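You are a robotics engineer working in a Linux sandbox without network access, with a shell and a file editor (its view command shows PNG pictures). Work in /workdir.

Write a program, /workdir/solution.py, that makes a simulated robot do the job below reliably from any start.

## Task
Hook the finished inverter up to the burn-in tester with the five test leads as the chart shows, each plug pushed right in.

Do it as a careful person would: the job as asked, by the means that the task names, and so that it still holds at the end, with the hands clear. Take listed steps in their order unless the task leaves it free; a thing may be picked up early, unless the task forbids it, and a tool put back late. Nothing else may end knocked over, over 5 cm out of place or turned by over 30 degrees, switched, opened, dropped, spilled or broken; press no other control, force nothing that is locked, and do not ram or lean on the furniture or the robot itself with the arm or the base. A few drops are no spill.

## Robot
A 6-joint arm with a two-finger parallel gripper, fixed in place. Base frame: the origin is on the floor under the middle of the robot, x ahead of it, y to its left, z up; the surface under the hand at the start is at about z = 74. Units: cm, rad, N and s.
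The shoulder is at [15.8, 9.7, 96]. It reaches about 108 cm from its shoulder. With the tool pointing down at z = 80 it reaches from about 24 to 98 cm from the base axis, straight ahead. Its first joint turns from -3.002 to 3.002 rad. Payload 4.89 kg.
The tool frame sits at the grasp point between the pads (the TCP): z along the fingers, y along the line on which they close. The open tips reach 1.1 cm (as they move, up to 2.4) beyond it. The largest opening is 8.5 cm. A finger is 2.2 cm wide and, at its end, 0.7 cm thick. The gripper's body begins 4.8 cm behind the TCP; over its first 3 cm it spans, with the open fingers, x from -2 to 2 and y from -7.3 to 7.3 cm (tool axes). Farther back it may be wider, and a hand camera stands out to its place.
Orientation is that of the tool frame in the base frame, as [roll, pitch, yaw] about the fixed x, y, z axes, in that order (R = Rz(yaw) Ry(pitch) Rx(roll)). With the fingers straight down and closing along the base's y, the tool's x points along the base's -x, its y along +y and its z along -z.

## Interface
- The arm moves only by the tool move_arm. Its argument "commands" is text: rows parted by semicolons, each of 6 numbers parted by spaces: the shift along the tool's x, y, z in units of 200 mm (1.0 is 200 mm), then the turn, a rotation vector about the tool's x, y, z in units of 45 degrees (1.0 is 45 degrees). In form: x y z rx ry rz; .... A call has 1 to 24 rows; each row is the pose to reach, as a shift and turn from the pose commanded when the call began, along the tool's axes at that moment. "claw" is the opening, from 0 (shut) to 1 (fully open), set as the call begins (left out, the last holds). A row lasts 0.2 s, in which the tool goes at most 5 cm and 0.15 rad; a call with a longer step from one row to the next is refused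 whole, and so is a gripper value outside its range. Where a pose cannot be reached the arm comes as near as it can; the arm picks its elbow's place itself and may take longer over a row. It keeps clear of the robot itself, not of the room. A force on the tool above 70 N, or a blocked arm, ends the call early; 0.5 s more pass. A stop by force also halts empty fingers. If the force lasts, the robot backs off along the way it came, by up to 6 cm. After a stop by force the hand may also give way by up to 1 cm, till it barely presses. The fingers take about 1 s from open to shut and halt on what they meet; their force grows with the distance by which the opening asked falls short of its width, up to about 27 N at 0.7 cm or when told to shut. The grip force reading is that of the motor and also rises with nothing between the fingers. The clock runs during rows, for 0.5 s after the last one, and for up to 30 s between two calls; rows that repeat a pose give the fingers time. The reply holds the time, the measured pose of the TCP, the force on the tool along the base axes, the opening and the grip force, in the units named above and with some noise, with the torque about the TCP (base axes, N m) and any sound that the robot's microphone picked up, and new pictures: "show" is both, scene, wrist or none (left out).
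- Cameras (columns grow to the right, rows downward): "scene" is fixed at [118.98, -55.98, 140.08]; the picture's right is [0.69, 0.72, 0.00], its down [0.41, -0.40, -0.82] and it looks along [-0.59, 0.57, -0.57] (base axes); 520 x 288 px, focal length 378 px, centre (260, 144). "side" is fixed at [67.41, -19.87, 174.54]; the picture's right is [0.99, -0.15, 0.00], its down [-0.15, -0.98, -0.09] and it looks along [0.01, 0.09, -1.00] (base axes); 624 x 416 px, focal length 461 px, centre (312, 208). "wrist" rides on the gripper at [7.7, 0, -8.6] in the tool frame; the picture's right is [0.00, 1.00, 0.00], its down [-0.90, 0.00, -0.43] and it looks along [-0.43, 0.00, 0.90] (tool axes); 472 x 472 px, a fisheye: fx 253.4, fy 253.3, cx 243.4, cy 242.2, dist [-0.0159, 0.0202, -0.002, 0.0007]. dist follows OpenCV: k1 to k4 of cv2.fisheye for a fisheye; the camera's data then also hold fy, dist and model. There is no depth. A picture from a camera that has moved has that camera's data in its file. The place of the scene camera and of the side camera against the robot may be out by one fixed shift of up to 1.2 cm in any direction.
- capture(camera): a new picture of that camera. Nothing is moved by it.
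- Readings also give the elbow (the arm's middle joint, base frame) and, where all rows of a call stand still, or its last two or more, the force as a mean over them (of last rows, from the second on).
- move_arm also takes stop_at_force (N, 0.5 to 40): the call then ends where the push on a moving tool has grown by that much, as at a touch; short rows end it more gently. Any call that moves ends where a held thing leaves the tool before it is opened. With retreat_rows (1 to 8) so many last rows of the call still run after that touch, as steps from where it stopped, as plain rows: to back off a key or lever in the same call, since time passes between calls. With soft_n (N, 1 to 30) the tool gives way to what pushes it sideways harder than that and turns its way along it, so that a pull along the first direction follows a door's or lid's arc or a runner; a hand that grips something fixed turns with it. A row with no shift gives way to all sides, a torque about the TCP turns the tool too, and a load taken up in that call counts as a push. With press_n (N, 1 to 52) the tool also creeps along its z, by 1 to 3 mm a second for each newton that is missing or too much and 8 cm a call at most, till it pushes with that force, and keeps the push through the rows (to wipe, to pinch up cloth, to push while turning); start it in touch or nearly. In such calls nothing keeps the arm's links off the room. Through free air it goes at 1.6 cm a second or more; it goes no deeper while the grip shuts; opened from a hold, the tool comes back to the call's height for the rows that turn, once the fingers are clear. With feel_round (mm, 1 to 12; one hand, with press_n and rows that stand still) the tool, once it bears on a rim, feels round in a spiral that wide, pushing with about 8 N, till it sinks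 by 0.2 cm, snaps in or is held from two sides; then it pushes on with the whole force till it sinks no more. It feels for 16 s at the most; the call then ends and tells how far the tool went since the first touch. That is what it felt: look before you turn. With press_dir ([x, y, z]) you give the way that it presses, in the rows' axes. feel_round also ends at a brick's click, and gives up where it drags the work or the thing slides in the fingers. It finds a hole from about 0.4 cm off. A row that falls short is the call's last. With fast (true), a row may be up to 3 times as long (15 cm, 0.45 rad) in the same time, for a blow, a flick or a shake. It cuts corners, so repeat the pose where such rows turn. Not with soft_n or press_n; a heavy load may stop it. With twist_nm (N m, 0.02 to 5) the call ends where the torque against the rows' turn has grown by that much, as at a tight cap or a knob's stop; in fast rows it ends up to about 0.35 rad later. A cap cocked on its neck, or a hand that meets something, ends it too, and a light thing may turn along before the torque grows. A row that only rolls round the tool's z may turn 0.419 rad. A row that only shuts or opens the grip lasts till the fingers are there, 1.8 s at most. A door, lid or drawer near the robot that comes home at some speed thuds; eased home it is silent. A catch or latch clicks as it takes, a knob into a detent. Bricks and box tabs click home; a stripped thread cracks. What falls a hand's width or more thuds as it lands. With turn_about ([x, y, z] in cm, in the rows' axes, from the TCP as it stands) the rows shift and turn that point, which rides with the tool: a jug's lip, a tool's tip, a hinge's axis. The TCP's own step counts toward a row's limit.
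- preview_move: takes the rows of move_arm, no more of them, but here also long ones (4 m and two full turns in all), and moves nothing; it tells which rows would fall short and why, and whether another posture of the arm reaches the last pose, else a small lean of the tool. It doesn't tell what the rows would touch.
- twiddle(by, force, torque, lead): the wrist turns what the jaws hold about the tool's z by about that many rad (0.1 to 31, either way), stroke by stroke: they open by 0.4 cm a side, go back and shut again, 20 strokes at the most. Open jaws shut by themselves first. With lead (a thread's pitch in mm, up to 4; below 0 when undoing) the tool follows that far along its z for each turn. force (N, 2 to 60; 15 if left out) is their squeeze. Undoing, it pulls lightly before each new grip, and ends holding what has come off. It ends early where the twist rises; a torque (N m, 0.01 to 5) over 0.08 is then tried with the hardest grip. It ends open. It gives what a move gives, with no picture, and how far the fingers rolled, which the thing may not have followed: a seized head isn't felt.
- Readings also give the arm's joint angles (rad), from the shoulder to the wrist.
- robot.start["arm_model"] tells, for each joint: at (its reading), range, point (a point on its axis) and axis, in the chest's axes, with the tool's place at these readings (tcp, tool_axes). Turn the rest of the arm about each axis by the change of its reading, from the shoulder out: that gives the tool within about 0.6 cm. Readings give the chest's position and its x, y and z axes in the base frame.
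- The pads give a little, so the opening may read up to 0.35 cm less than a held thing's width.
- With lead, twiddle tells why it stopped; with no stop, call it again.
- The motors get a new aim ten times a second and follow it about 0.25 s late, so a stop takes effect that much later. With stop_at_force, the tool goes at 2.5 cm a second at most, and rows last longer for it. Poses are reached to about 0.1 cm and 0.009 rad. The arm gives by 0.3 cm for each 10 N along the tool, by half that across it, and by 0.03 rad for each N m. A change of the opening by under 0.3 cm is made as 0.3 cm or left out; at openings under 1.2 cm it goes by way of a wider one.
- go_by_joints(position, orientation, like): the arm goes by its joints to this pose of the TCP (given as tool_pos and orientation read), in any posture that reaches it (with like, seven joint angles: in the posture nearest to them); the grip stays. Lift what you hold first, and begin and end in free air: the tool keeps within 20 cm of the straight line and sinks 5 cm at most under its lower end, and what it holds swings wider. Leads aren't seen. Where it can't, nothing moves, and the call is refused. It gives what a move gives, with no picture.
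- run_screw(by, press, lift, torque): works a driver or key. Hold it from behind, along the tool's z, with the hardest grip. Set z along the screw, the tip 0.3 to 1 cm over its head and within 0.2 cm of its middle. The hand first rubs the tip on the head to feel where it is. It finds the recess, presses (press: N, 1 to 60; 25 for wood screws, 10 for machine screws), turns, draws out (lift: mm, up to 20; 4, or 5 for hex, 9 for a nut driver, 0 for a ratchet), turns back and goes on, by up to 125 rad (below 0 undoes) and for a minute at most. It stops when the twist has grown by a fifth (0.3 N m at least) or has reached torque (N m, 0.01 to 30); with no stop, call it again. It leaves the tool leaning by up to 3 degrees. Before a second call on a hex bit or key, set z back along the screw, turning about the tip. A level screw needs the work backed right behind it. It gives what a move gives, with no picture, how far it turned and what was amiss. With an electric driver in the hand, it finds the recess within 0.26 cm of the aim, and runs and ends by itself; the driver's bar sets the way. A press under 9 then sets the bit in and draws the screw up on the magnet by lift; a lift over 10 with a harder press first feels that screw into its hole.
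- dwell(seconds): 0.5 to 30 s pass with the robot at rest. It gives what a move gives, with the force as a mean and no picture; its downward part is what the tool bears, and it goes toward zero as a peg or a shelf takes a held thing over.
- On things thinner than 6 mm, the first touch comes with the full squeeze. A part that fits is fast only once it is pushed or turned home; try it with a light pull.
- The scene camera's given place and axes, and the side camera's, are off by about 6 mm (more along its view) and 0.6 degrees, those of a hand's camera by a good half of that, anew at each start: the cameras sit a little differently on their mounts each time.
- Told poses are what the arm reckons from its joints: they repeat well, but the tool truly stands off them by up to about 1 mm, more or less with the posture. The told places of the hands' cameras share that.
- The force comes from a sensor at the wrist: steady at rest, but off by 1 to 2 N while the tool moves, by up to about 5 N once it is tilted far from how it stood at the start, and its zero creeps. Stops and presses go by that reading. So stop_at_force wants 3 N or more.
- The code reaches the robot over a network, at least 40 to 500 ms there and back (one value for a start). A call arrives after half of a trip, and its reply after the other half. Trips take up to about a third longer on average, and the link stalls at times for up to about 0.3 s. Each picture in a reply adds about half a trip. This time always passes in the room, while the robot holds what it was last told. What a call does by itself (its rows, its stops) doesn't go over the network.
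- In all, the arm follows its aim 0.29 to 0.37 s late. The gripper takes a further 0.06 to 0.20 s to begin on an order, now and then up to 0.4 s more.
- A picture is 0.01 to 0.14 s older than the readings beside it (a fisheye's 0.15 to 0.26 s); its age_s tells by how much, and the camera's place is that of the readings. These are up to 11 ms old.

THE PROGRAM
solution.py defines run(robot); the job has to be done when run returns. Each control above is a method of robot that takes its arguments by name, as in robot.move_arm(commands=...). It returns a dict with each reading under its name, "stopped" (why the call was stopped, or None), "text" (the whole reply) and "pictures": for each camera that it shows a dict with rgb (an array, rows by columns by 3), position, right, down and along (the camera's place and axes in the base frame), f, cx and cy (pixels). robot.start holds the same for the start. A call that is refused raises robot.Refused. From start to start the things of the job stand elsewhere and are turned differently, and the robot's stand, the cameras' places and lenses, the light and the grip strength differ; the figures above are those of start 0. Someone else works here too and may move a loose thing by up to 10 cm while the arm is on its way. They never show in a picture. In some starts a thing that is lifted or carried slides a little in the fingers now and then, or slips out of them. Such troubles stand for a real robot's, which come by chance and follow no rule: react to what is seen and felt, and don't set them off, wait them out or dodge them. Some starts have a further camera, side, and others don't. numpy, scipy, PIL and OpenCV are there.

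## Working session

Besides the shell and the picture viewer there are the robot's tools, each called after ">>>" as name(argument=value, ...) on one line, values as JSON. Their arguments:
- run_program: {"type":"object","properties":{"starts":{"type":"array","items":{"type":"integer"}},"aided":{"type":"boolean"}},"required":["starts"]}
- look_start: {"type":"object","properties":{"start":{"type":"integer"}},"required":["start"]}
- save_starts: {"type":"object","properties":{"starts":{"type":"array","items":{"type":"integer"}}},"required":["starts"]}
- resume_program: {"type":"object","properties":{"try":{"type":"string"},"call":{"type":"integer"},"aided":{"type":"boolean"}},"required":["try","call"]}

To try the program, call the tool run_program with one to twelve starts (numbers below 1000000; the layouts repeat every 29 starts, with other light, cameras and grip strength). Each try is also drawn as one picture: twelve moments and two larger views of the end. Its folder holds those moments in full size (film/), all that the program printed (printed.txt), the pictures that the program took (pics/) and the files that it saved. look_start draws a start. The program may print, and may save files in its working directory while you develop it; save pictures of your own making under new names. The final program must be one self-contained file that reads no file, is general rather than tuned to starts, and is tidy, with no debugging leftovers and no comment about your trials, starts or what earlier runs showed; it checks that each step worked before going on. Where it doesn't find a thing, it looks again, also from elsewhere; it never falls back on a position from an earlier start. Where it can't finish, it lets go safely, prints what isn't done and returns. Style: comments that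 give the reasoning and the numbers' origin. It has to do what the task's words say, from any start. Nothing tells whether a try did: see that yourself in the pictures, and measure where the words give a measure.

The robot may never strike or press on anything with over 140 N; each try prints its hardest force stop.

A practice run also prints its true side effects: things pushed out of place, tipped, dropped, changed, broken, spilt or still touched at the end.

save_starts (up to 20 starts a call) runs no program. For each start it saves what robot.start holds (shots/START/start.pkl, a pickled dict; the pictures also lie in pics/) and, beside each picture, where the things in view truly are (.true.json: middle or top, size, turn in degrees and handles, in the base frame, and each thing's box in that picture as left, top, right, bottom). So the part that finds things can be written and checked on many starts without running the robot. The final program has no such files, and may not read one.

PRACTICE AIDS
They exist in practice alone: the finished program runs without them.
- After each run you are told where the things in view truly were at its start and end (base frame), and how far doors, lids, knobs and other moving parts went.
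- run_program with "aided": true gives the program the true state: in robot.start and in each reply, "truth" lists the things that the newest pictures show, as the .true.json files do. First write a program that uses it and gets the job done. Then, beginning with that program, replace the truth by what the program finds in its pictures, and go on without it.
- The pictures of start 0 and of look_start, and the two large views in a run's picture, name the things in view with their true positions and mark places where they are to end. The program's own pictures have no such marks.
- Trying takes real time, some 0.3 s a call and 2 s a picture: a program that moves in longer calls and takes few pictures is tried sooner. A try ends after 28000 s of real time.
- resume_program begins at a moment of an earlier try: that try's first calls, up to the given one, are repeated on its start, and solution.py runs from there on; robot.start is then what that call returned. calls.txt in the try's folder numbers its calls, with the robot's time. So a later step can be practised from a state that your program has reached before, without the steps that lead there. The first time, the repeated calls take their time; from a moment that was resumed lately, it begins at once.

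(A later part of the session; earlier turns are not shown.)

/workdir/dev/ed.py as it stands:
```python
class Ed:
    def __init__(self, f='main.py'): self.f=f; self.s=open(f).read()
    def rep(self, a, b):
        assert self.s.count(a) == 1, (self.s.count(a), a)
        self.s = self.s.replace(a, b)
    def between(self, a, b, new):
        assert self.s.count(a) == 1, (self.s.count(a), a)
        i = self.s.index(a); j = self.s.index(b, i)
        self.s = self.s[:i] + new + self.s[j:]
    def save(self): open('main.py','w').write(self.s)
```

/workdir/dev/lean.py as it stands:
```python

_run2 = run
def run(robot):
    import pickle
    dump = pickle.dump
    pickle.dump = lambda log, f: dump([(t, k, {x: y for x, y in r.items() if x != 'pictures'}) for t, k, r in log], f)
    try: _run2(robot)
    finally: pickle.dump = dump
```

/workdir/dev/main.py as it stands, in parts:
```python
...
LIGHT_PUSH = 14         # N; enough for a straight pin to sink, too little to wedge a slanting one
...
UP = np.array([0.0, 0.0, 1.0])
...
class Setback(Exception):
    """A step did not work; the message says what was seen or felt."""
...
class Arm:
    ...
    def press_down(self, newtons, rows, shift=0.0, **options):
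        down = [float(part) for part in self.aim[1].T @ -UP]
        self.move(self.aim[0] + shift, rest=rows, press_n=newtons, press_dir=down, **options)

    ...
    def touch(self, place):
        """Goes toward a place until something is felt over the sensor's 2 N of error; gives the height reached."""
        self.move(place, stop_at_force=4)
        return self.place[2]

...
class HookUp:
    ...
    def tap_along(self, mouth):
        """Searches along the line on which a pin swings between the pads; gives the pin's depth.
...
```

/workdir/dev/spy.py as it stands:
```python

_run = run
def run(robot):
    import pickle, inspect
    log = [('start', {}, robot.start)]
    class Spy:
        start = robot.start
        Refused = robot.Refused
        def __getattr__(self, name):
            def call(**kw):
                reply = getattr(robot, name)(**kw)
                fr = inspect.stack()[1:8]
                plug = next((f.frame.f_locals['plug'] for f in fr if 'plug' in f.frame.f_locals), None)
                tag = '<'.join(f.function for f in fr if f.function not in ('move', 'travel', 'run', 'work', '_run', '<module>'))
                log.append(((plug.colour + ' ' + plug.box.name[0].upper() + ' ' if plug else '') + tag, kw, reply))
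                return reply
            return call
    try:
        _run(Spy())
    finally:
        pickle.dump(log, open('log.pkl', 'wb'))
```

```bash
cd /workdir/dev; python - <<'EOF'
from ed import Ed
e=Ed()
e.between('''        A spiral would drag a plug that has slid''','''    def tap_along(''','''        The spiral searches 0.4 cm round. It would drag a plug that has slid in the fingers further askew.
        """
        proud = max(self.arm.touch(mouth - 0.8 * UP) - mouth[2], 0)
        if proud > 1.8:     # 0.8 cm of its body are then left between the pads
            raise Setback("it has slid too far in the fingers")
        mouth = mouth + proud * UP
        if proud < 0.15:
            self.arm.press_down(LIGHT_PUSH, 9, feel_round=4)
            if self.arm.stopped and self.arm.place[2] < mouth[2] - 0.25:
                return mouth[2] - self.arm.place[2]
        return self.tap_along(mouth)

''')
e.rep('''            before = here
        return 0
''','''            before = here
        raise Setback("the pin did not find the hole")
''')
e.save()
EOF
awk 'length>120{print FILENAME": "FNR}' main.py; python -c "import main"; sed -n '/def push_in/,/def rock_in/p' main.py; cp main.py main_v9.py; cp main.py ../solution.py; md5sum ../solution.py
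```

```text
    def push_in(self, plug, forces):
        """Feels the pin into the socket, presses with rising forces until it snaps home, and lets go."""
        if not (self.arm.holds_plug() and self.can_go_in(self.arm.held)):
            raise Setback("it is held awkwardly and is first laid on its box")
        grip = self.upright_grip(plug)
        self.hover(plug, grip)
        self.arm.snapped = False
        depth = self.find_hole(plug.socket - grip.tip)
        if depth > PLUG_PIN + 0.6 or not self.arm.holds_plug():
            raise Setback("it gave way in the fingers")
        stands = depth > 0.9 or self.rock_in(plug, grip, min(1.1 - depth, 0.45))
        self.arm.press_home(forces)     # this also rights a plug that still slants a little
        if not (stands or self.arm.snapped):
            raise Setback("the pin jams in the hole")
        plug.home = self.arm.snapped
        self.arm.move(claw=CLAW)
        self.arm.rise_to(self.carry_z)

    def find_hole(self, mouth):
        """How deep the pin gets under a light push; with the grip point at `mouth` it should be level with the panel.

        The spiral searches 0.4 cm round. It would drag a plug that has slid in the fingers further askew.
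        """
        proud = max(self.arm.touch(mouth - 0.8 * UP) - mouth[2], 0)
        if proud > 1.8:     # 0.8 cm of its body are then left between the pads
            raise Setback("it has slid too far in the fingers")
        mouth = mouth + proud * UP
        if proud < 0.15:
            self.arm.press_down(LIGHT_PUSH, 9, feel_round=4)
            if self.arm.stopped and self.arm.place[2] < mouth[2] - 0.25:
                return mouth[2] - self.arm.place[2]
        return self.tap_along(mouth)

    def tap_along(self, mouth):
        """Searches along the line on which a pin swings between the pads; gives the pin's depth.

        The hole takes a pin from 0.15 cm off, so taps 0.2 cm apart do not skip it. Each pushes the
        plug back by up to 0.05 cm, so a tap is compared with the one before it only.
        """
        line = unit(np.cross(self.arm.axes[:, 1], UP))
        before = self.arm.tap(mouth)
        for offset in sorted(np.arange(-8, 9) * 0.2, key=abs)[1:]:
            here = self.arm.tap(np.r_[(mouth + offset * line)[:2], before[2]])
            if abs(here[2] - before[2]) > 0.3:
                if before[2] < here[2]:
                    self.arm.tap(np.r_[before[:2], here[2]])
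                self.arm.press_down(LIGHT_PUSH, 7)
                return max(here[2], before[2]) - self.arm.place[2]
            before = here
        raise Setback("the pin did not find the hole")

    def rock_in(self, plug, grip, needed):
0998f967f3f94bcabd7a7c0f0b79c95d  ../solution.py
```

>>> run_program(starts=[440,441,442,443,444,445,446,447,448,449,450,451])

```text
start 440: the program ran to its end; ended at 375 s after 169 calls; force stops 0; side effects: none; picture: runs/051_start440/film.png
truly, at the start (base frame, cm): red test lead middle [74.0, -9.7, 75.1]; red plug middle [53.5, -9.8, 76.9], turned 0.0 degrees; red plug middle [94.5, -9.8, 76.9], turned 180.0 degrees; black test lead middle [74.0, -6.9, 75.0]; black plug middle [50.9, -7.1, 76.9], turned 0.0 degrees; black plug middle [97.1, -7.1, 76.9], turned 180.0 degrees; brown test lead middle [74.0, -4.3, 75.1]; brown plug middle [53.5, -4.4, 76.9], turned 0.0 degrees; brown plug middle [94.5, -4.4, 76.9], turned 180.0 degrees; blue test lead middle [74.0, -1.5, 75.0]; blue plug middle [50.9, -1.7, 76.9], turned 0.0 degrees; blue plug middle [97.1, -1.7, 76.9], turned -180.0 degrees; green test lead middle [74.0, 1.1, 75.1]; green plug middle [53.5, 1.0, 76.9], turned 0.0 degrees; green plug middle [94.5, 1.0, 76.9], turned 180.0 degrees
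truly, at the end (base frame, cm): red test lead middle [65.8, 3.9, 77.4]; red plug middle [52.9, 8.6, 79.9], turned -71.0 degrees; red plug middle [79.5, 14.8, 79.9], turned -145.0 degrees; black test lead middle [72.5, 2.5, 77.6]; black plug middle [57.1, 8.6, 79.9], turned -57.0 degrees; black plug middle [84.8, 14.8, 79.9], turned -145.0 degrees; brown test lead middle [75.8, 1.0, 76.9]; brown plug middle [61.3, 8.6, 79.9], turned -69.0 degrees; brown plug middle [90.2, 8.6, 79.9], turned -108.0 degrees; blue test lead middle [71.3, -1.0, 76.7]; blue plug middle [65.5, 8.6, 79.9], turned -73.0 degrees; blue plug middle [84.8, 8.6, 79.9], turned -111.0 degrees; green test lead middle [74.3, 0.0, 76.4]; green plug middle [69.7, 8.6, 79.9], turned -74.0 degrees; green plug middle [79.5, 8.6, 79.9], turned -108.0 degrees; burn-in tester middle [87.5, 11.6, 76.6], turned 0.0 degrees
All five leads are plugged in.

start 441: the program ran to its end; ended at 323 s after 166 calls; force stops 0; side effects: none; picture: runs/051_start441/film.png
truly, at the start (base frame, cm): red test lead middle [69.0, -9.7, 75.1]; red plug middle [48.5, -9.8, 76.9], turned 0.0 degrees; red plug middle [89.5, -9.8, 76.9], turned 180.0 degrees; black test lead middle [69.0, -7.0, 75.0]; black plug middle [45.9, -7.1, 76.9], turned 0.0 degrees; black plug middle [92.1, -7.1, 76.9], turned 180.0 degrees; brown test lead middle [69.0, -4.3, 75.1]; brown plug middle [48.5, -4.4, 76.9], turned 0.0 degrees; brown plug middle [89.5, -4.4, 76.9], turned 180.0 degrees; blue test lead middle [69.0, -1.6, 75.0]; blue plug middle [45.9, -1.7, 76.9], turned 0.0 degrees; blue plug middle [92.1, -1.7, 76.9], turned 180.0 degrees; green test lead middle [69.0, 1.1, 75.1]; green plug middle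 [48.5, 1.0, 76.9], turned 0.0 degrees; green plug middle [89.5, 1.0, 76.9], turned 180.0 degrees; finished inverter middle [55.5, 11.6, 76.6], turned 0.0 degrees
truly, at the end (base frame, cm): red test lead middle [60.8, 3.8, 77.5]; red plug middle [47.9, 8.6, 79.9], turned -73.0 degrees; red plug middle [74.5, 14.8, 79.9], turned -145.0 degrees; black test lead middle [67.6, 2.5, 77.6]; black plug middle [52.1, 8.6, 79.9], turned -55.0 degrees; black plug middle [79.8, 14.8, 79.9], turned -144.0 degrees; brown test lead middle [70.6, 0.9, 76.9]; brown plug middle [56.3, 8.6, 79.9], turned -69.0 degrees; brown plug middle [85.2, 8.6, 79.9], turned -113.0 degrees; blue test lead middle [66.4, -1.0, 76.7]; blue plug middle [60.5, 8.6, 79.9], turned -74.0 degrees; blue plug middle [79.8, 8.6, 79.9], turned -106.0 degrees; green test lead middle [69.3, -0.1, 76.4]; green plug middle [64.7, 8.6, 79.9], turned -74.0 degrees; green plug middle [74.5, 8.6, 79.9], turned -107.0 degrees; burn-in tester middle [82.5, 11.6, 76.6], turned 0.0 degrees
All five leads are plugged in.

start 442: the program ran to its end; ended at 352 s after 173 calls; force stops 0; side effects: none; picture: runs/051_start442/film.png
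truly, at the start (base frame, cm): red test lead middle [79.0, -9.7, 75.1]; red plug middle [58.5, -9.8, 76.9], turned 0.0 degrees; red plug middle [99.5, -9.8, 76.9], turned 180.0 degrees; black test lead middle [79.0, -6.9, 75.0]; black plug middle [55.9, -7.1, 76.9], turned 0.0 degrees; black plug middle [102.1, -7.1, 76.9], turned 180.0 degrees; brown test lead middle [79.0, -4.3, 75.1]; brown plug middle [58.5, -4.4, 76.9], turned 0.0 degrees; brown plug middle [99.5, -4.4, 76.9], turned 180.0 degrees; blue test lead middle [79.0, -1.5, 75.0]; blue plug middle [55.9, -1.7, 76.9], turned 0.0 degrees; blue plug middle [102.1, -1.7, 76.9], turned -180.0 degrees; green test lead middle [79.0, 1.1, 75.1]; green plug middle [58.5, 1.0, 76.9], turned 0.0 degrees; green plug middle [99.5, 1.0, 76.9], turned 180.0 degrees; finished inverter middle [65.5, 11.6, 76.6], turned 0.0 degrees
truly, at the end (base frame, cm): red test lead middle [70.8, 3.9, 77.4]; red plug middle [57.9, 8.6, 79.9], turned -71.0 degrees; red plug middle [84.5, 14.8, 79.9], turned -144.0 degrees; black test lead middle [77.6, 2.5, 77.6]; black plug middle [62.1, 8.6, 79.9], turned -57.0 degrees; black plug middle [89.8, 14.8, 79.9], turned -143.0 degrees; brown test lead middle [80.8, 1.0, 76.9]; brown plug middle [66.3, 8.6, 79.9], turned -68.0 degrees; brown plug middle [95.2, 8.6, 79.9], turned -108.0 degrees; blue test lead middle [76.4, -1.0, 76.7]; blue plug middle [70.5, 8.6, 79.9], turned -73.0 degrees; blue plug middle [89.8, 8.6, 79.9], turned -107.0 degrees; green test lead middle [79.3, -0.1, 76.4]; green plug middle [74.7, 8.6, 79.9], turned -74.0 degrees; green plug middle [84.5, 8.6, 79.9], turned -106.0 degrees; burn-in tester middle [92.5, 11.6, 76.6], turned 0.0 degrees
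All five leads are plugged in.

start 443: the program ran to its end; ended at 395 s after 169 calls; force stops 0; side effects: none; picture: runs/051_start443/film.png
truly, at the start (base frame, cm): red test lead middle [74.0, 0.3, 75.1]; red plug middle [53.5, 0.2, 76.9], turned 0.0 degrees; red plug middle [94.5, 0.2, 76.9], turned 180.0 degrees; black test lead middle [74.0, 3.0, 75.0]; black plug middle [50.9, 2.9, 76.9], turned 0.0 degrees; black plug middle [97.1, 2.9, 76.9], turned 180.0 degrees; brown test lead middle [74.0, 5.7, 75.1]; brown plug middle [53.5, 5.6, 76.9], turned 0.0 degrees; brown plug middle [94.5, 5.6, 76.9], turned 180.0 degrees; blue test lead middle [74.0, 8.4, 75.0]; blue plug middle [50.9, 8.3, 76.9], turned 0.0 degrees; blue plug middle [97.1, 8.3, 76.9], turned 180.0 degrees; green test lead middle [74.0, 11.1, 75.1]; green plug middle [53.5, 11.0, 76.9], turned 0.0 degrees; green plug middle [94.5, 11.0, 76.9], turned 180.0 degrees
truly, at the end (base frame, cm): red test lead middle [65.8, 13.9, 77.5]; red plug middle [52.9, 18.6, 79.9], turned -73.0 degrees; red plug middle [79.5, 24.8, 79.9], turned -145.0 degrees; black test lead middle [72.7, 12.5, 77.6]; black plug middle [57.1, 18.6, 79.9], turned -54.0 degrees; black plug middle [84.8, 24.8, 79.9], turned -144.0 degrees; brown test lead middle [75.8, 10.9, 76.9]; brown plug middle [61.3, 18.6, 79.9], turned -69.0 degrees; brown plug middle [90.2, 18.6, 79.9], turned -107.0 degrees; blue test lead middle [71.4, 8.9, 76.7]; blue plug middle [65.5, 18.6, 79.9], turned -72.0 degrees; blue plug middle [84.8, 18.6, 79.9], turned -110.0 degrees; green test lead middle [74.3, 9.9, 76.4]; green plug middle [69.7, 18.6, 79.9], turned -75.0 degrees; green plug middle [79.5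, 18.6, 79.9], turned -107.0 degrees; burn-in tester middle [87.5, 21.6, 76.6], turned 0.0 degrees
All five leads are plugged in.

start 444: the program ran to its end; ended at 367 s after 170 calls; force stops 0; side effects: none; picture: runs/051_start444/film.png
truly, at the start (base frame, cm): red test lead middle [79.0, -14.7, 75.1]; red plug middle [58.5, -14.8, 76.9], turned 0.0 degrees; red plug middle [99.5, -14.8, 76.9], turned 180.0 degrees; black test lead middle [79.0, -11.9, 75.0]; black plug middle [55.9, -12.1, 76.9], turned 0.0 degrees; black plug middle [102.1, -12.1, 76.9], turned 180.0 degrees; brown test lead middle [79.0, -9.3, 75.1]; brown plug middle [58.5, -9.4, 76.9], turned 0.0 degrees; brown plug middle [99.5, -9.4, 76.9], turned 180.0 degrees; blue test lead middle [79.0, -6.5, 75.0]; blue plug middle [55.9, -6.7, 76.9], turned 0.0 degrees; blue plug middle [102.1, -6.7, 76.9], turned -180.0 degrees; green test lead middle [79.0, -3.9, 75.1]; green plug middle [58.5, -4.0, 76.9], turned 0.0 degrees; green plug middle [99.5, -4.0, 76.9], turned 180.0 degrees
truly, at the end (base frame, cm): red test lead middle [70.9, -1.1, 77.4]; red plug middle [57.9, 3.6, 79.9], turned -70.0 degrees; red plug middle [84.5, 9.8, 79.9], turned -145.0 degrees; black test lead middle [77.6, -2.5, 77.6]; black plug middle [62.1, 3.6, 79.9], turned -55.0 degrees; black plug middle [89.8, 9.8, 79.9], turned -142.0 degrees; brown test lead middle [80.8, -4.0, 76.9]; brown plug middle [66.3, 3.6, 79.9], turned -68.0 degrees; brown plug middle [95.2, 3.6, 79.9], turned -108.0 degrees; blue test lead middle [76.5, -6.0, 76.7]; blue plug middle [70.5, 3.6, 79.9], turned -72.0 degrees; blue plug middle [89.8, 3.6, 79.9], turned -107.0 degrees; green test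 lead middle [79.3, -5.1, 76.4]; green plug middle [74.7, 3.6, 79.9], turned -73.0 degrees; green plug middle [84.5, 3.6, 79.9], turned -107.0 degrees; burn-in tester middle [92.5, 6.6, 76.6], turned 0.0 degrees
All five leads are plugged in.

start 445: the program ran to its end; ended at 382 s after 169 calls; force stops 0; side effects: none; picture: runs/051_start445/film.png
truly, at the start (base frame, cm): red test lead middle [74.0, -4.7, 75.1]; red plug middle [53.5, -4.8, 76.9], turned 0.0 degrees; red plug middle [94.5, -4.8, 76.9], turned 180.0 degrees; black test lead middle [74.0, -1.9, 75.0]; black plug middle [50.9, -2.1, 76.9], turned 0.0 degrees; black plug middle [97.1, -2.1, 76.9], turned 180.0 degrees; brown test lead middle [74.0, 0.7, 75.1]; brown plug middle [53.5, 0.6, 76.9], turned 0.0 degrees; brown plug middle [94.5, 0.6, 76.9], turned 180.0 degrees; blue test lead middle [74.0, 3.5, 75.0]; blue plug middle [50.9, 3.3, 76.9], turned 0.0 degrees; blue plug middle [97.1, 3.3, 76.9], turned -180.0 degrees; green test lead middle [74.0, 6.1, 75.1]; green plug middle [53.5, 6.0, 76.9], turned 0.0 degrees; green plug middle [94.5, 6.0, 76.9], turned 180.0 degrees; finished inverter middle [60.5, 16.6, 76.6], turned 0.0 degrees
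truly, at the end (base frame, cm): red test lead middle [65.9, 8.9, 77.4]; red plug middle [52.9, 13.6, 79.9], turned -69.0 degrees; red plug middle [79.5, 19.8, 79.9], turned -145.0 degrees; black test lead middle [72.6, 7.5, 77.6]; black plug middle [57.1, 13.6, 79.9], turned -56.0 degrees; black plug middle [84.8, 19.8, 79.9], turned -143.0 degrees; brown test lead middle [75.8, 6.0, 76.9]; brown plug middle [61.3, 13.6, 79.9], turned -69.0 degrees; brown plug middle [90.2, 13.6, 79.9], turned -109.0 degrees; blue test lead middle [71.4, 4.0, 76.7]; blue plug middle [65.5, 13.6, 79.9], turned -72.0 degrees; blue plug middle [84.8, 13.6, 79.9], turned -109.0 degrees; green test lead middle [74.3, 5.1, 76.4]; green plug middle [69.7, 13.6, 79.9], turned -74.0 degrees; green plug middle [79.5, 13.6, 79.9], turned -107.0 degrees; burn-in tester middle [87.5, 16.6, 76.6], turned 0.0 degrees
All five leads are plugged in.

start 446: the program ran to its end; ended at 360 s after 166 calls; force stops 0; side effects: none; picture: runs/051_start446/film.png
truly, at the start (base frame, cm): red test lead middle [74.0, -14.7, 75.1]; red plug middle [53.5, -14.8, 76.9], turned 0.0 degrees; red plug middle [94.5, -14.8, 76.9], turned 180.0 degrees; black test lead middle [74.0, -11.9, 75.0]; black plug middle [50.9, -12.1, 76.9], turned 0.0 degrees; black plug middle [97.1, -12.1, 76.9], turned 180.0 degrees; brown test lead middle [74.0, -9.3, 75.1]; brown plug middle [53.5, -9.4, 76.9], turned 0.0 degrees; brown plug middle [94.5, -9.4, 76.9], turned 180.0 degrees; blue test lead middle [74.0, -6.5, 75.0]; blue plug middle [50.9, -6.7, 76.9], turned 0.0 degrees; blue plug middle [97.1, -6.7, 76.9], turned -180.0 degrees; green test lead middle [74.0, -3.9, 75.1]; green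 plug middle [53.5, -4.0, 76.9], turned 0.0 degrees; green plug middle [94.5, -4.0, 76.9], turned 180.0 degrees; finished inverter middle [60.5, 6.6, 76.6], turned 0.0 degrees
truly, at the end (base frame, cm): red test lead middle [65.8, -1.1, 77.5]; red plug middle [52.9, 3.6, 80.0], turned -73.0 degrees; red plug middle [79.5, 9.8, 79.9], turned -145.0 degrees; black test lead middle [72.8, -2.2, 77.6]; black plug middle [57.1, 3.6, 79.9], turned -57.0 degrees; black plug middle [84.8, 9.8, 79.9], turned -146.0 degrees; brown test lead middle [75.8, -4.0, 76.9]; brown plug middle [61.3, 3.6, 79.9], turned -69.0 degrees; brown plug middle [90.2, 3.6, 79.9], turned -108.0 degrees; blue test lead middle [72.6, -6.8, 76.8]; blue plug middle [65.5, 3.6, 79.9], turned -73.0 degrees; blue plug middle [84.8, 3.6, 79.9], turned -107.0 degrees; green test lead middle [74.3, -5.1, 76.4]; green plug middle [69.7, 3.6, 79.9], turned -74.0 degrees; green plug middle [79.5, 3.6, 79.9], turned -108.0 degrees; burn-in tester middle [87.5, 6.6, 76.6], turned 0.0 degrees
All five leads are plugged in.

start 447: the program ran to its end; ended at 341 s after 168 calls; force stops 0; side effects: none; picture: runs/051_start447/film.png
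truly, at the start (base frame, cm): red test lead middle [74.0, -19.7, 75.1]; red plug middle [53.5, -19.8, 76.9], turned 0.0 degrees; red plug middle [94.5, -19.8, 76.9], turned 180.0 degrees; black test lead middle [74.0, -17.0, 75.0]; black plug middle [50.9, -17.1, 76.9], turned 0.0 degrees; black plug middle [97.1, -17.1, 76.9], turned 180.0 degrees; brown test lead middle [74.0, -14.3, 75.1]; brown plug middle [53.5, -14.4, 76.9], turned 0.0 degrees; brown plug middle [94.5, -14.4, 76.9], turned 180.0 degrees; blue test lead middle [74.0, -11.6, 75.0]; blue plug middle [50.9, -11.7, 76.9], turned 0.0 degrees; blue plug middle [97.1, -11.7, 76.9], turned 180.0 degrees; green test lead middle [74.0, -8.9, 75.1]; green plug middle [53.5, -9.0, 76.9], turned 0.0 degrees; green plug middle [94.5, -9.0, 76.9], turned 180.0 degrees; hook-up chart middle [74.0, 19.0, 87.3], turned 0.0 degrees
truly, at the end (base frame, cm): red test lead middle [65.8, -6.1, 77.5]; red plug middle [52.9, -1.4, 79.9], turned -70.0 degrees; red plug middle [79.5, 4.8, 79.9], turned -145.0 degrees; black test lead middle [72.6, -7.5, 77.6]; black plug middle [57.1, -1.4, 79.9], turned -56.0 degrees; black plug middle [84.8, 4.8, 79.9], turned -143.0 degrees; brown test lead middle [75.9, -9.1, 76.9]; brown plug middle [61.3, -1.4, 79.9], turned -69.0 degrees; brown plug middle [90.2, -1.4, 79.9], turned -106.0 degrees; blue test lead middle [71.4, -11.0, 76.7]; blue plug middle [65.5, -1.4, 79.9], turned -74.0 degrees; blue plug middle [84.8, -1.4, 79.9], turned -107.0 degrees; green test lead middle [74.3, -10.1, 76.4]; green plug middle [69.7, -1.4, 79.9], turned -74.0 degrees; green plug middle [79.5, -1.4, 79.9], turned -107.0 degrees; burn-in tester middle [87.5, 1.6, 76.6], turned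 0.0 degrees
All five leads are plugged in.

start 448: the program ran to its end; ended at 382 s after 166 calls; force stops 0; side effects: none; picture: runs/051_start448/film.png
truly, at the start (base frame, cm): red test lead middle [74.0, -9.7, 75.1]; red plug middle [53.5, -9.8, 76.9], turned 0.0 degrees; red plug middle [94.5, -9.8, 76.9], turned 180.0 degrees; black test lead middle [74.0, -7.0, 75.0]; black plug middle [50.9, -7.1, 76.9], turned 0.0 degrees; black plug middle [97.1, -7.1, 76.9], turned 180.0 degrees; brown test lead middle [74.0, -4.3, 75.1]; brown plug middle [53.5, -4.4, 76.9], turned 0.0 degrees; brown plug middle [94.5, -4.4, 76.9], turned 180.0 degrees; blue test lead middle [74.0, -1.6, 75.0]; blue plug middle [50.9, -1.7, 76.9], turned 0.0 degrees; blue plug middle [97.1, -1.7, 76.9], turned 180.0 degrees; green test lead middle [74.0, 1.1, 75.1]; green plug middle [53.5, 1.0, 76.9], turned 0.0 degrees; green plug middle [94.5, 1.0, 76.9], turned 180.0 degrees; finished inverter middle [60.5, 11.6, 76.6], turned 0.0 degrees
truly, at the end (base frame, cm): red test lead middle [65.9, 3.9, 77.5]; red plug middle [52.9, 8.6, 79.9], turned -70.0 degrees; red plug middle [79.5, 14.8, 79.9], turned -145.0 degrees; black test lead middle [72.8, 2.6, 77.6]; black plug middle [57.1, 8.6, 79.9], turned -57.0 degrees; black plug middle [84.8, 14.8, 79.9], turned -142.0 degrees; brown test lead middle [75.6, 0.9, 76.9]; brown plug middle [61.3, 8.6, 79.9], turned -69.0 degrees; brown plug middle [90.2, 8.6, 79.9], turned -115.0 degrees; blue test lead middle [71.8, -1.3, 76.7]; blue plug middle [65.5, 8.6, 79.9], turned -72.0 degrees; blue plug middle [84.8, 8.6, 79.9], turned -107.0 degrees; green test lead middle [74.3, -0.1, 76.4]; green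 plug middle [69.7, 8.6, 79.9], turned -74.0 degrees; green plug middle [79.5, 8.6, 79.9], turned -107.0 degrees; burn-in tester middle [87.5, 11.6, 76.6], turned 0.0 degrees
All five leads are plugged in.

start 449: the program ran to its end; ended at 351 s after 170 calls; force stops 0; side effects: none; picture: runs/051_start449/film.png
truly, at the start (base frame, cm): red test lead middle [69.0, -9.7, 75.1]; red plug middle [48.5, -9.8, 76.9], turned 0.0 degrees; red plug middle [89.5, -9.8, 76.9], turned 180.0 degrees; black test lead middle [69.0, -7.0, 75.0]; black plug middle [45.9, -7.1, 76.9], turned 0.0 degrees; black plug middle [92.1, -7.1, 76.9], turned 180.0 degrees; brown test lead middle [69.0, -4.3, 75.1]; brown plug middle [48.5, -4.4, 76.9], turned 0.0 degrees; brown plug middle [89.5, -4.4, 76.9], turned 180.0 degrees; blue test lead middle [69.0, -1.6, 75.0]; blue plug middle [45.9, -1.7, 76.9], turned 0.0 degrees; blue plug middle [92.1, -1.7, 76.9], turned 180.0 degrees; green test lead middle [69.0, 1.1, 75.1]; green plug middle [48.5, 1.0, 76.9], turned 0.0 degrees; green plug middle [89.5, 1.0, 76.9], turned 180.0 degrees
truly, at the end (base frame, cm): red test lead middle [60.9, 3.9, 77.5]; red plug middle [47.9, 8.6, 79.9], turned -69.0 degrees; red plug middle [74.5, 14.8, 79.9], turned -144.0 degrees; black test lead middle [68.1, 2.8, 77.6]; black plug middle [52.1, 8.6, 80.0], turned -54.0 degrees; black plug middle [79.8, 14.8, 79.9], turned -143.0 degrees; brown test lead middle [70.7, 0.8, 77.1]; brown plug middle [56.3, 8.6, 79.9], turned -67.0 degrees; brown plug middle [85.2, 8.6, 79.9], turned -107.0 degrees; blue test lead middle [67.1, -1.5, 76.7]; blue plug middle [60.5, 8.6, 79.9], turned -73.0 degrees; blue plug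 middle [79.8, 8.6, 80.0], turned -110.0 degrees; green test lead middle [69.3, -0.1, 76.4]; green plug middle [64.7, 8.6, 79.9], turned -74.0 degrees; green plug middle [74.5, 8.6, 79.9], turned -106.0 degrees; burn-in tester middle [82.5, 11.6, 76.6], turned 0.0 degrees
All five leads are plugged in.

start 450: the program ran to its end; ended at 333 s after 169 calls; force stops 0; side effects: none; picture: runs/051_start450/film.png
truly, at the start (base frame, cm): red test lead middle [79.0, -9.7, 75.1]; red plug middle [58.5, -9.8, 76.9], turned 0.0 degrees; red plug middle [99.5, -9.8, 76.9], turned 180.0 degrees; black test lead middle [79.0, -6.9, 75.0]; black plug middle [55.9, -7.1, 76.9], turned 0.0 degrees; black plug middle [102.1, -7.1, 76.9], turned 180.0 degrees; brown test lead middle [79.0, -4.3, 75.1]; brown plug middle [58.5, -4.4, 76.9], turned 0.0 degrees; brown plug middle [99.5, -4.4, 76.9], turned 180.0 degrees; blue test lead middle [79.0, -1.5, 75.0]; blue plug middle [55.9, -1.7, 76.9], turned 0.0 degrees; blue plug middle [102.1, -1.7, 76.9], turned -180.0 degrees; green test lead middle [79.0, 1.1, 75.1]; green plug middle [58.5, 1.0, 76.9], turned 0.0 degrees; green plug middle [99.5, 1.0, 76.9], turned 180.0 degrees
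truly, at the end (base frame, cm): red test lead middle [70.8, 3.9, 77.5]; red plug middle [57.9, 8.6, 79.9], turned -72.0 degrees; red plug middle [84.5, 14.8, 79.9], turned -145.0 degrees; black test lead middle [77.5, 2.5, 77.6]; black plug middle [62.1, 8.6, 79.9], turned -57.0 degrees; black plug middle [89.8, 14.8, 79.9], turned -143.0 degrees; brown test lead middle [80.9, 1.0, 76.9]; brown plug middle [66.3, 8.6, 79.9], turned -68.0 degrees; brown plug middle [95.2, 8.6, 79.9], turned -106.0 degrees; blue test lead middle [76.4, -1.0, 76.7]; blue plug middle [70.5, 8.6, 79.9], turned -74.0 degrees; blue plug middle [89.8, 8.6, 79.9], turned -107.0 degrees; green test lead middle [79.3, -0.1, 76.4]; green plug middle [74.7, 8.6, 79.9], turned -74.0 degrees; green plug middle [84.5, 8.6, 79.9], turned -107.0 degrees; burn-in tester middle [92.5, 11.6, 76.6], turned 0.0 degrees
All five leads are plugged in.

start 451: the program ran to its end; ended at 390 s after 169 calls; force stops 0; side effects: none; picture: runs/051_start451/film.png
truly, at the start (base frame, cm): red test lead middle [74.0, 0.3, 75.1]; red plug middle [53.5, 0.2, 76.9], turned 0.0 degrees; red plug middle [94.5, 0.2, 76.9], turned 180.0 degrees; black test lead middle [74.0, 3.1, 75.0]; black plug middle [50.9, 2.9, 76.9], turned 0.0 degrees; black plug middle [97.1, 2.9, 76.9], turned 180.0 degrees; brown test lead middle [74.0, 5.7, 75.1]; brown plug middle [53.5, 5.6, 76.9], turned 0.0 degrees; brown plug middle [94.5, 5.6, 76.9], turned 180.0 degrees; blue test lead middle [74.0, 8.5, 75.0]; blue plug middle [50.9, 8.3, 76.9], turned 0.0 degrees; blue plug middle [97.1, 8.3, 76.9], turned -180.0 degrees; green test lead middle [74.0, 11.1, 75.1]; green plug middle [53.5,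 11.0, 76.9], turned 0.0 degrees; green plug middle [94.5, 11.0, 76.9], turned 180.0 degrees; finished inverter middle [60.5, 21.6, 76.6], turned 0.0 degrees
truly, at the end (base frame, cm): red test lead middle [65.8, 13.9, 77.5]; red plug middle [52.9, 18.6, 79.9], turned -71.0 degrees; red plug middle [79.5, 24.8, 79.9], turned -145.0 degrees; black test lead middle [72.5, 12.5, 77.6]; black plug middle [57.1, 18.6, 79.9], turned -56.0 degrees; black plug middle [84.8, 24.8, 79.9], turned -143.0 degrees; brown test lead middle [75.6, 11.0, 76.9]; brown plug middle [61.3, 18.6, 79.9], turned -69.0 degrees; brown plug middle [90.2, 18.6, 79.9], turned -114.0 degrees; blue test lead middle [71.4, 9.0, 76.7]; blue plug middle [65.5, 18.6, 79.9], turned -74.0 degrees; blue plug middle [84.8, 18.6, 79.9], turned -107.0 degrees; green test lead middle [74.3, 10.0, 76.4]; green plug middle [69.7, 18.6, 79.9], turned -74.0 degrees; green plug middle [79.5, 18.6, 79.9], turned -107.0 degrees; burn-in tester middle [87.5, 21.6, 76.6], turned 0.0 degrees
All five leads are plugged in.
```

```bash
cd /workdir/dev; cat main.py force.py spy.py lean.py > ../solution.py
```

```text
(no output)
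```

>>> run_program(starts=[420,424], aided=true)

```text
start 420: the program ran to its end; ended at 540 s after 278 calls; force stops 0; side effects: none; picture: runs/052_start420/film.png
truly, at the start (base frame, cm): red test lead middle [69.0, -9.7, 75.1]; red plug middle [48.5, -9.8, 76.9], turned 0.0 degrees; red plug middle [89.5, -9.8, 76.9], turned 180.0 degrees; black test lead middle [69.0, -6.9, 75.0]; black plug middle [45.9, -7.1, 76.9], turned 0.0 degrees; black plug middle [92.1, -7.1, 76.9], turned 180.0 degrees; brown test lead middle [69.0, -4.3, 75.1]; brown plug middle [48.5, -4.4, 76.9], turned 0.0 degrees; brown plug middle [89.5, -4.4, 76.9], turned 180.0 degrees; blue test lead middle [69.0, -1.5, 75.0]; blue plug middle [45.9, -1.7, 76.9], turned 0.0 degrees; blue plug middle [92.1, -1.7, 76.9], turned -180.0 degrees; green test lead middle [69.0, 1.1, 75.1]; green plug middle [48.5, 1.0, 76.9], turned 0.0 degrees; green plug middle [89.5, 1.0, 76.9], turned 180.0 degrees
truly, at the end (base frame, cm): red test lead middle [63.7, -0.4, 76.0]; red plug middle [48.5, -9.8, 76.9], turned 0.0 degrees; red plug middle [74.5, 14.8, 79.9], turned -135.0 degrees; black test lead middle [67.0, 2.4, 77.7]; black plug middle [52.1, 8.6, 79.9], turned -58.0 degrees; black plug middle [79.8, 14.8, 79.9], turned -139.0 degrees; brown test lead middle [70.8, 1.2, 76.7]; brown plug middle [56.3, 8.6, 79.9], turned -68.0 degrees; brown plug middle [85.2, 8.6, 79.9], turned -109.0 degrees; blue test lead middle [67.5, -1.0, 77.2]; blue plug middle [60.5, 8.6, 79.9], turned -74.0 degrees; blue plug middle [79.8, 8.6, 79.9], turned -167.0 degrees; green test lead middle [69.4, 0.0, 76.3]; green plug middle [64.7, 8.6, 79.9], turned -75.0 degrees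; green plug middle [74.5, 8.6, 79.9], turned -106.0 degrees; burn-in tester middle [82.5, 11.6, 76.6], turned 0.0 degrees
FORCED SLIDE 0.8 cm -7 deg
The blue lead's plug for the tester: FORCED DROP.
 found [82.2  2.  79.9] tilt 90 pin -6 sc 0.55 err [-0.12 -0.01  0.1 ] z 79.8 tilt 90
 HOME 2
FORCED SLIDE 1.0 cm -10 deg
FORCED SLIDE 1.1 cm -6 deg
The red lead's plug for the tester: FORCED DROP.
 found [86.2 -2.2 74.5] tilt 90 pin -69 sc 0.40 err [-0.13  0.   -0.02] z 74.6 tilt 90
The red lead's plug for the tester: it is held awkwardly and is first laid on its box.
 found [60.1  8.7 79.9] tilt 90 pin -33 sc 0.60 err [-0.15 -0.05  0.13] z 79.8 tilt 90
 HOME 3
ALL RECOVERED

start 424: the program ran to its end; ended at 606 s after 291 calls; force stops 0; side effects: none; picture: runs/052_start424/film.png
truly, at the start (base frame, cm): red test lead middle [74.0, -4.7, 75.1]; red plug middle [53.5, -4.8, 76.9], turned 0.0 degrees; red plug middle [94.5, -4.8, 76.9], turned 180.0 degrees; black test lead middle [74.0, -2.0, 75.0]; black plug middle [50.9, -2.1, 76.9], turned 0.0 degrees; black plug middle [97.1, -2.1, 76.9], turned 180.0 degrees; brown test lead middle [74.0, 0.7, 75.1]; brown plug middle [53.5, 0.6, 76.9], turned 0.0 degrees; brown plug middle [94.5, 0.6, 76.9], turned 180.0 degrees; blue test lead middle [74.0, 3.4, 75.0]; blue plug middle [50.9, 3.3, 76.9], turned 0.0 degrees; blue plug middle [97.1, 3.3, 76.9], turned 180.0 degrees; green test lead middle [74.0, 6.1, 75.1]; green plug middle [53.5, 6.0, 76.9], turned 0.0 degrees; green plug middle [94.5, 6.0, 76.9], turned 180.0 degrees
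truly, at the end (base frame, cm): red test lead middle [67.6, 9.5, 77.4]; red plug middle [52.9, 13.6, 79.9], turned -19.0 degrees; red plug middle [79.5, 19.8, 79.9], turned -145.0 degrees; black test lead middle [72.3, 7.6, 77.5]; black plug middle [57.1, 13.6, 79.9], turned -60.0 degrees; black plug middle [84.8, 19.8, 79.9], turned -142.0 degrees; brown test lead middle [75.6, 6.0, 76.8]; brown plug middle [61.3, 13.6, 79.9], turned -69.0 degrees; brown plug middle [90.2, 13.6, 79.9], turned -112.0 degrees; blue test lead middle [73.4, 3.4, 76.9]; blue plug middle [65.5, 13.6, 79.9], turned -74.0 degrees; blue plug middle [84.8, 13.6, 79.9], turned -151.0 degrees; green test lead middle [74.3, 5.0, 76.3]; green plug middle [69.7, 13.6, 79.9], turned -77.0 degrees; green plug middle [79.5, 13.6, 79.9], turned -105.0 degrees; finished inverter middle [60.5, 16.6, 76.6], turned 0.0 degrees
FORCED SLIDE 0.9 cm 3 deg
The blue lead's plug for the tester: FORCED DROP.
 found [92.  -2.1 76.8] tilt 90 pin -72 sc 0.46 err [ 0.09 -0.18 -0.04] z 76.8 tilt 91
The blue lead's plug for the tester: it is held awkwardly and is first laid on its box.
 found [77.4  8.2 79.8] tilt 90 pin 3 sc 0.56 err [ 0.12 -0.13 -0.08] z 79.8 tilt 90
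 HOME 3
FORCED SLIDE 1.1 cm -5 deg
FORCED SLIDE 0.7 cm -6 deg
The red lead's plug for the inverter: FORCED DROP.
 found [46.1 -5.5 76.9] tilt 90 pin -102 sc 0.43 err [ 0.01 -0.06  0.08] z 76.8 tilt 90
 HOME 2
ALL RECOVERED
```

```bash
cd /workdir/dev; cp main_v9.py ../solution.py; md5sum ../solution.py
```

```text
0998f967f3f94bcabd7a7c0f0b79c95d  ../solution.py
```

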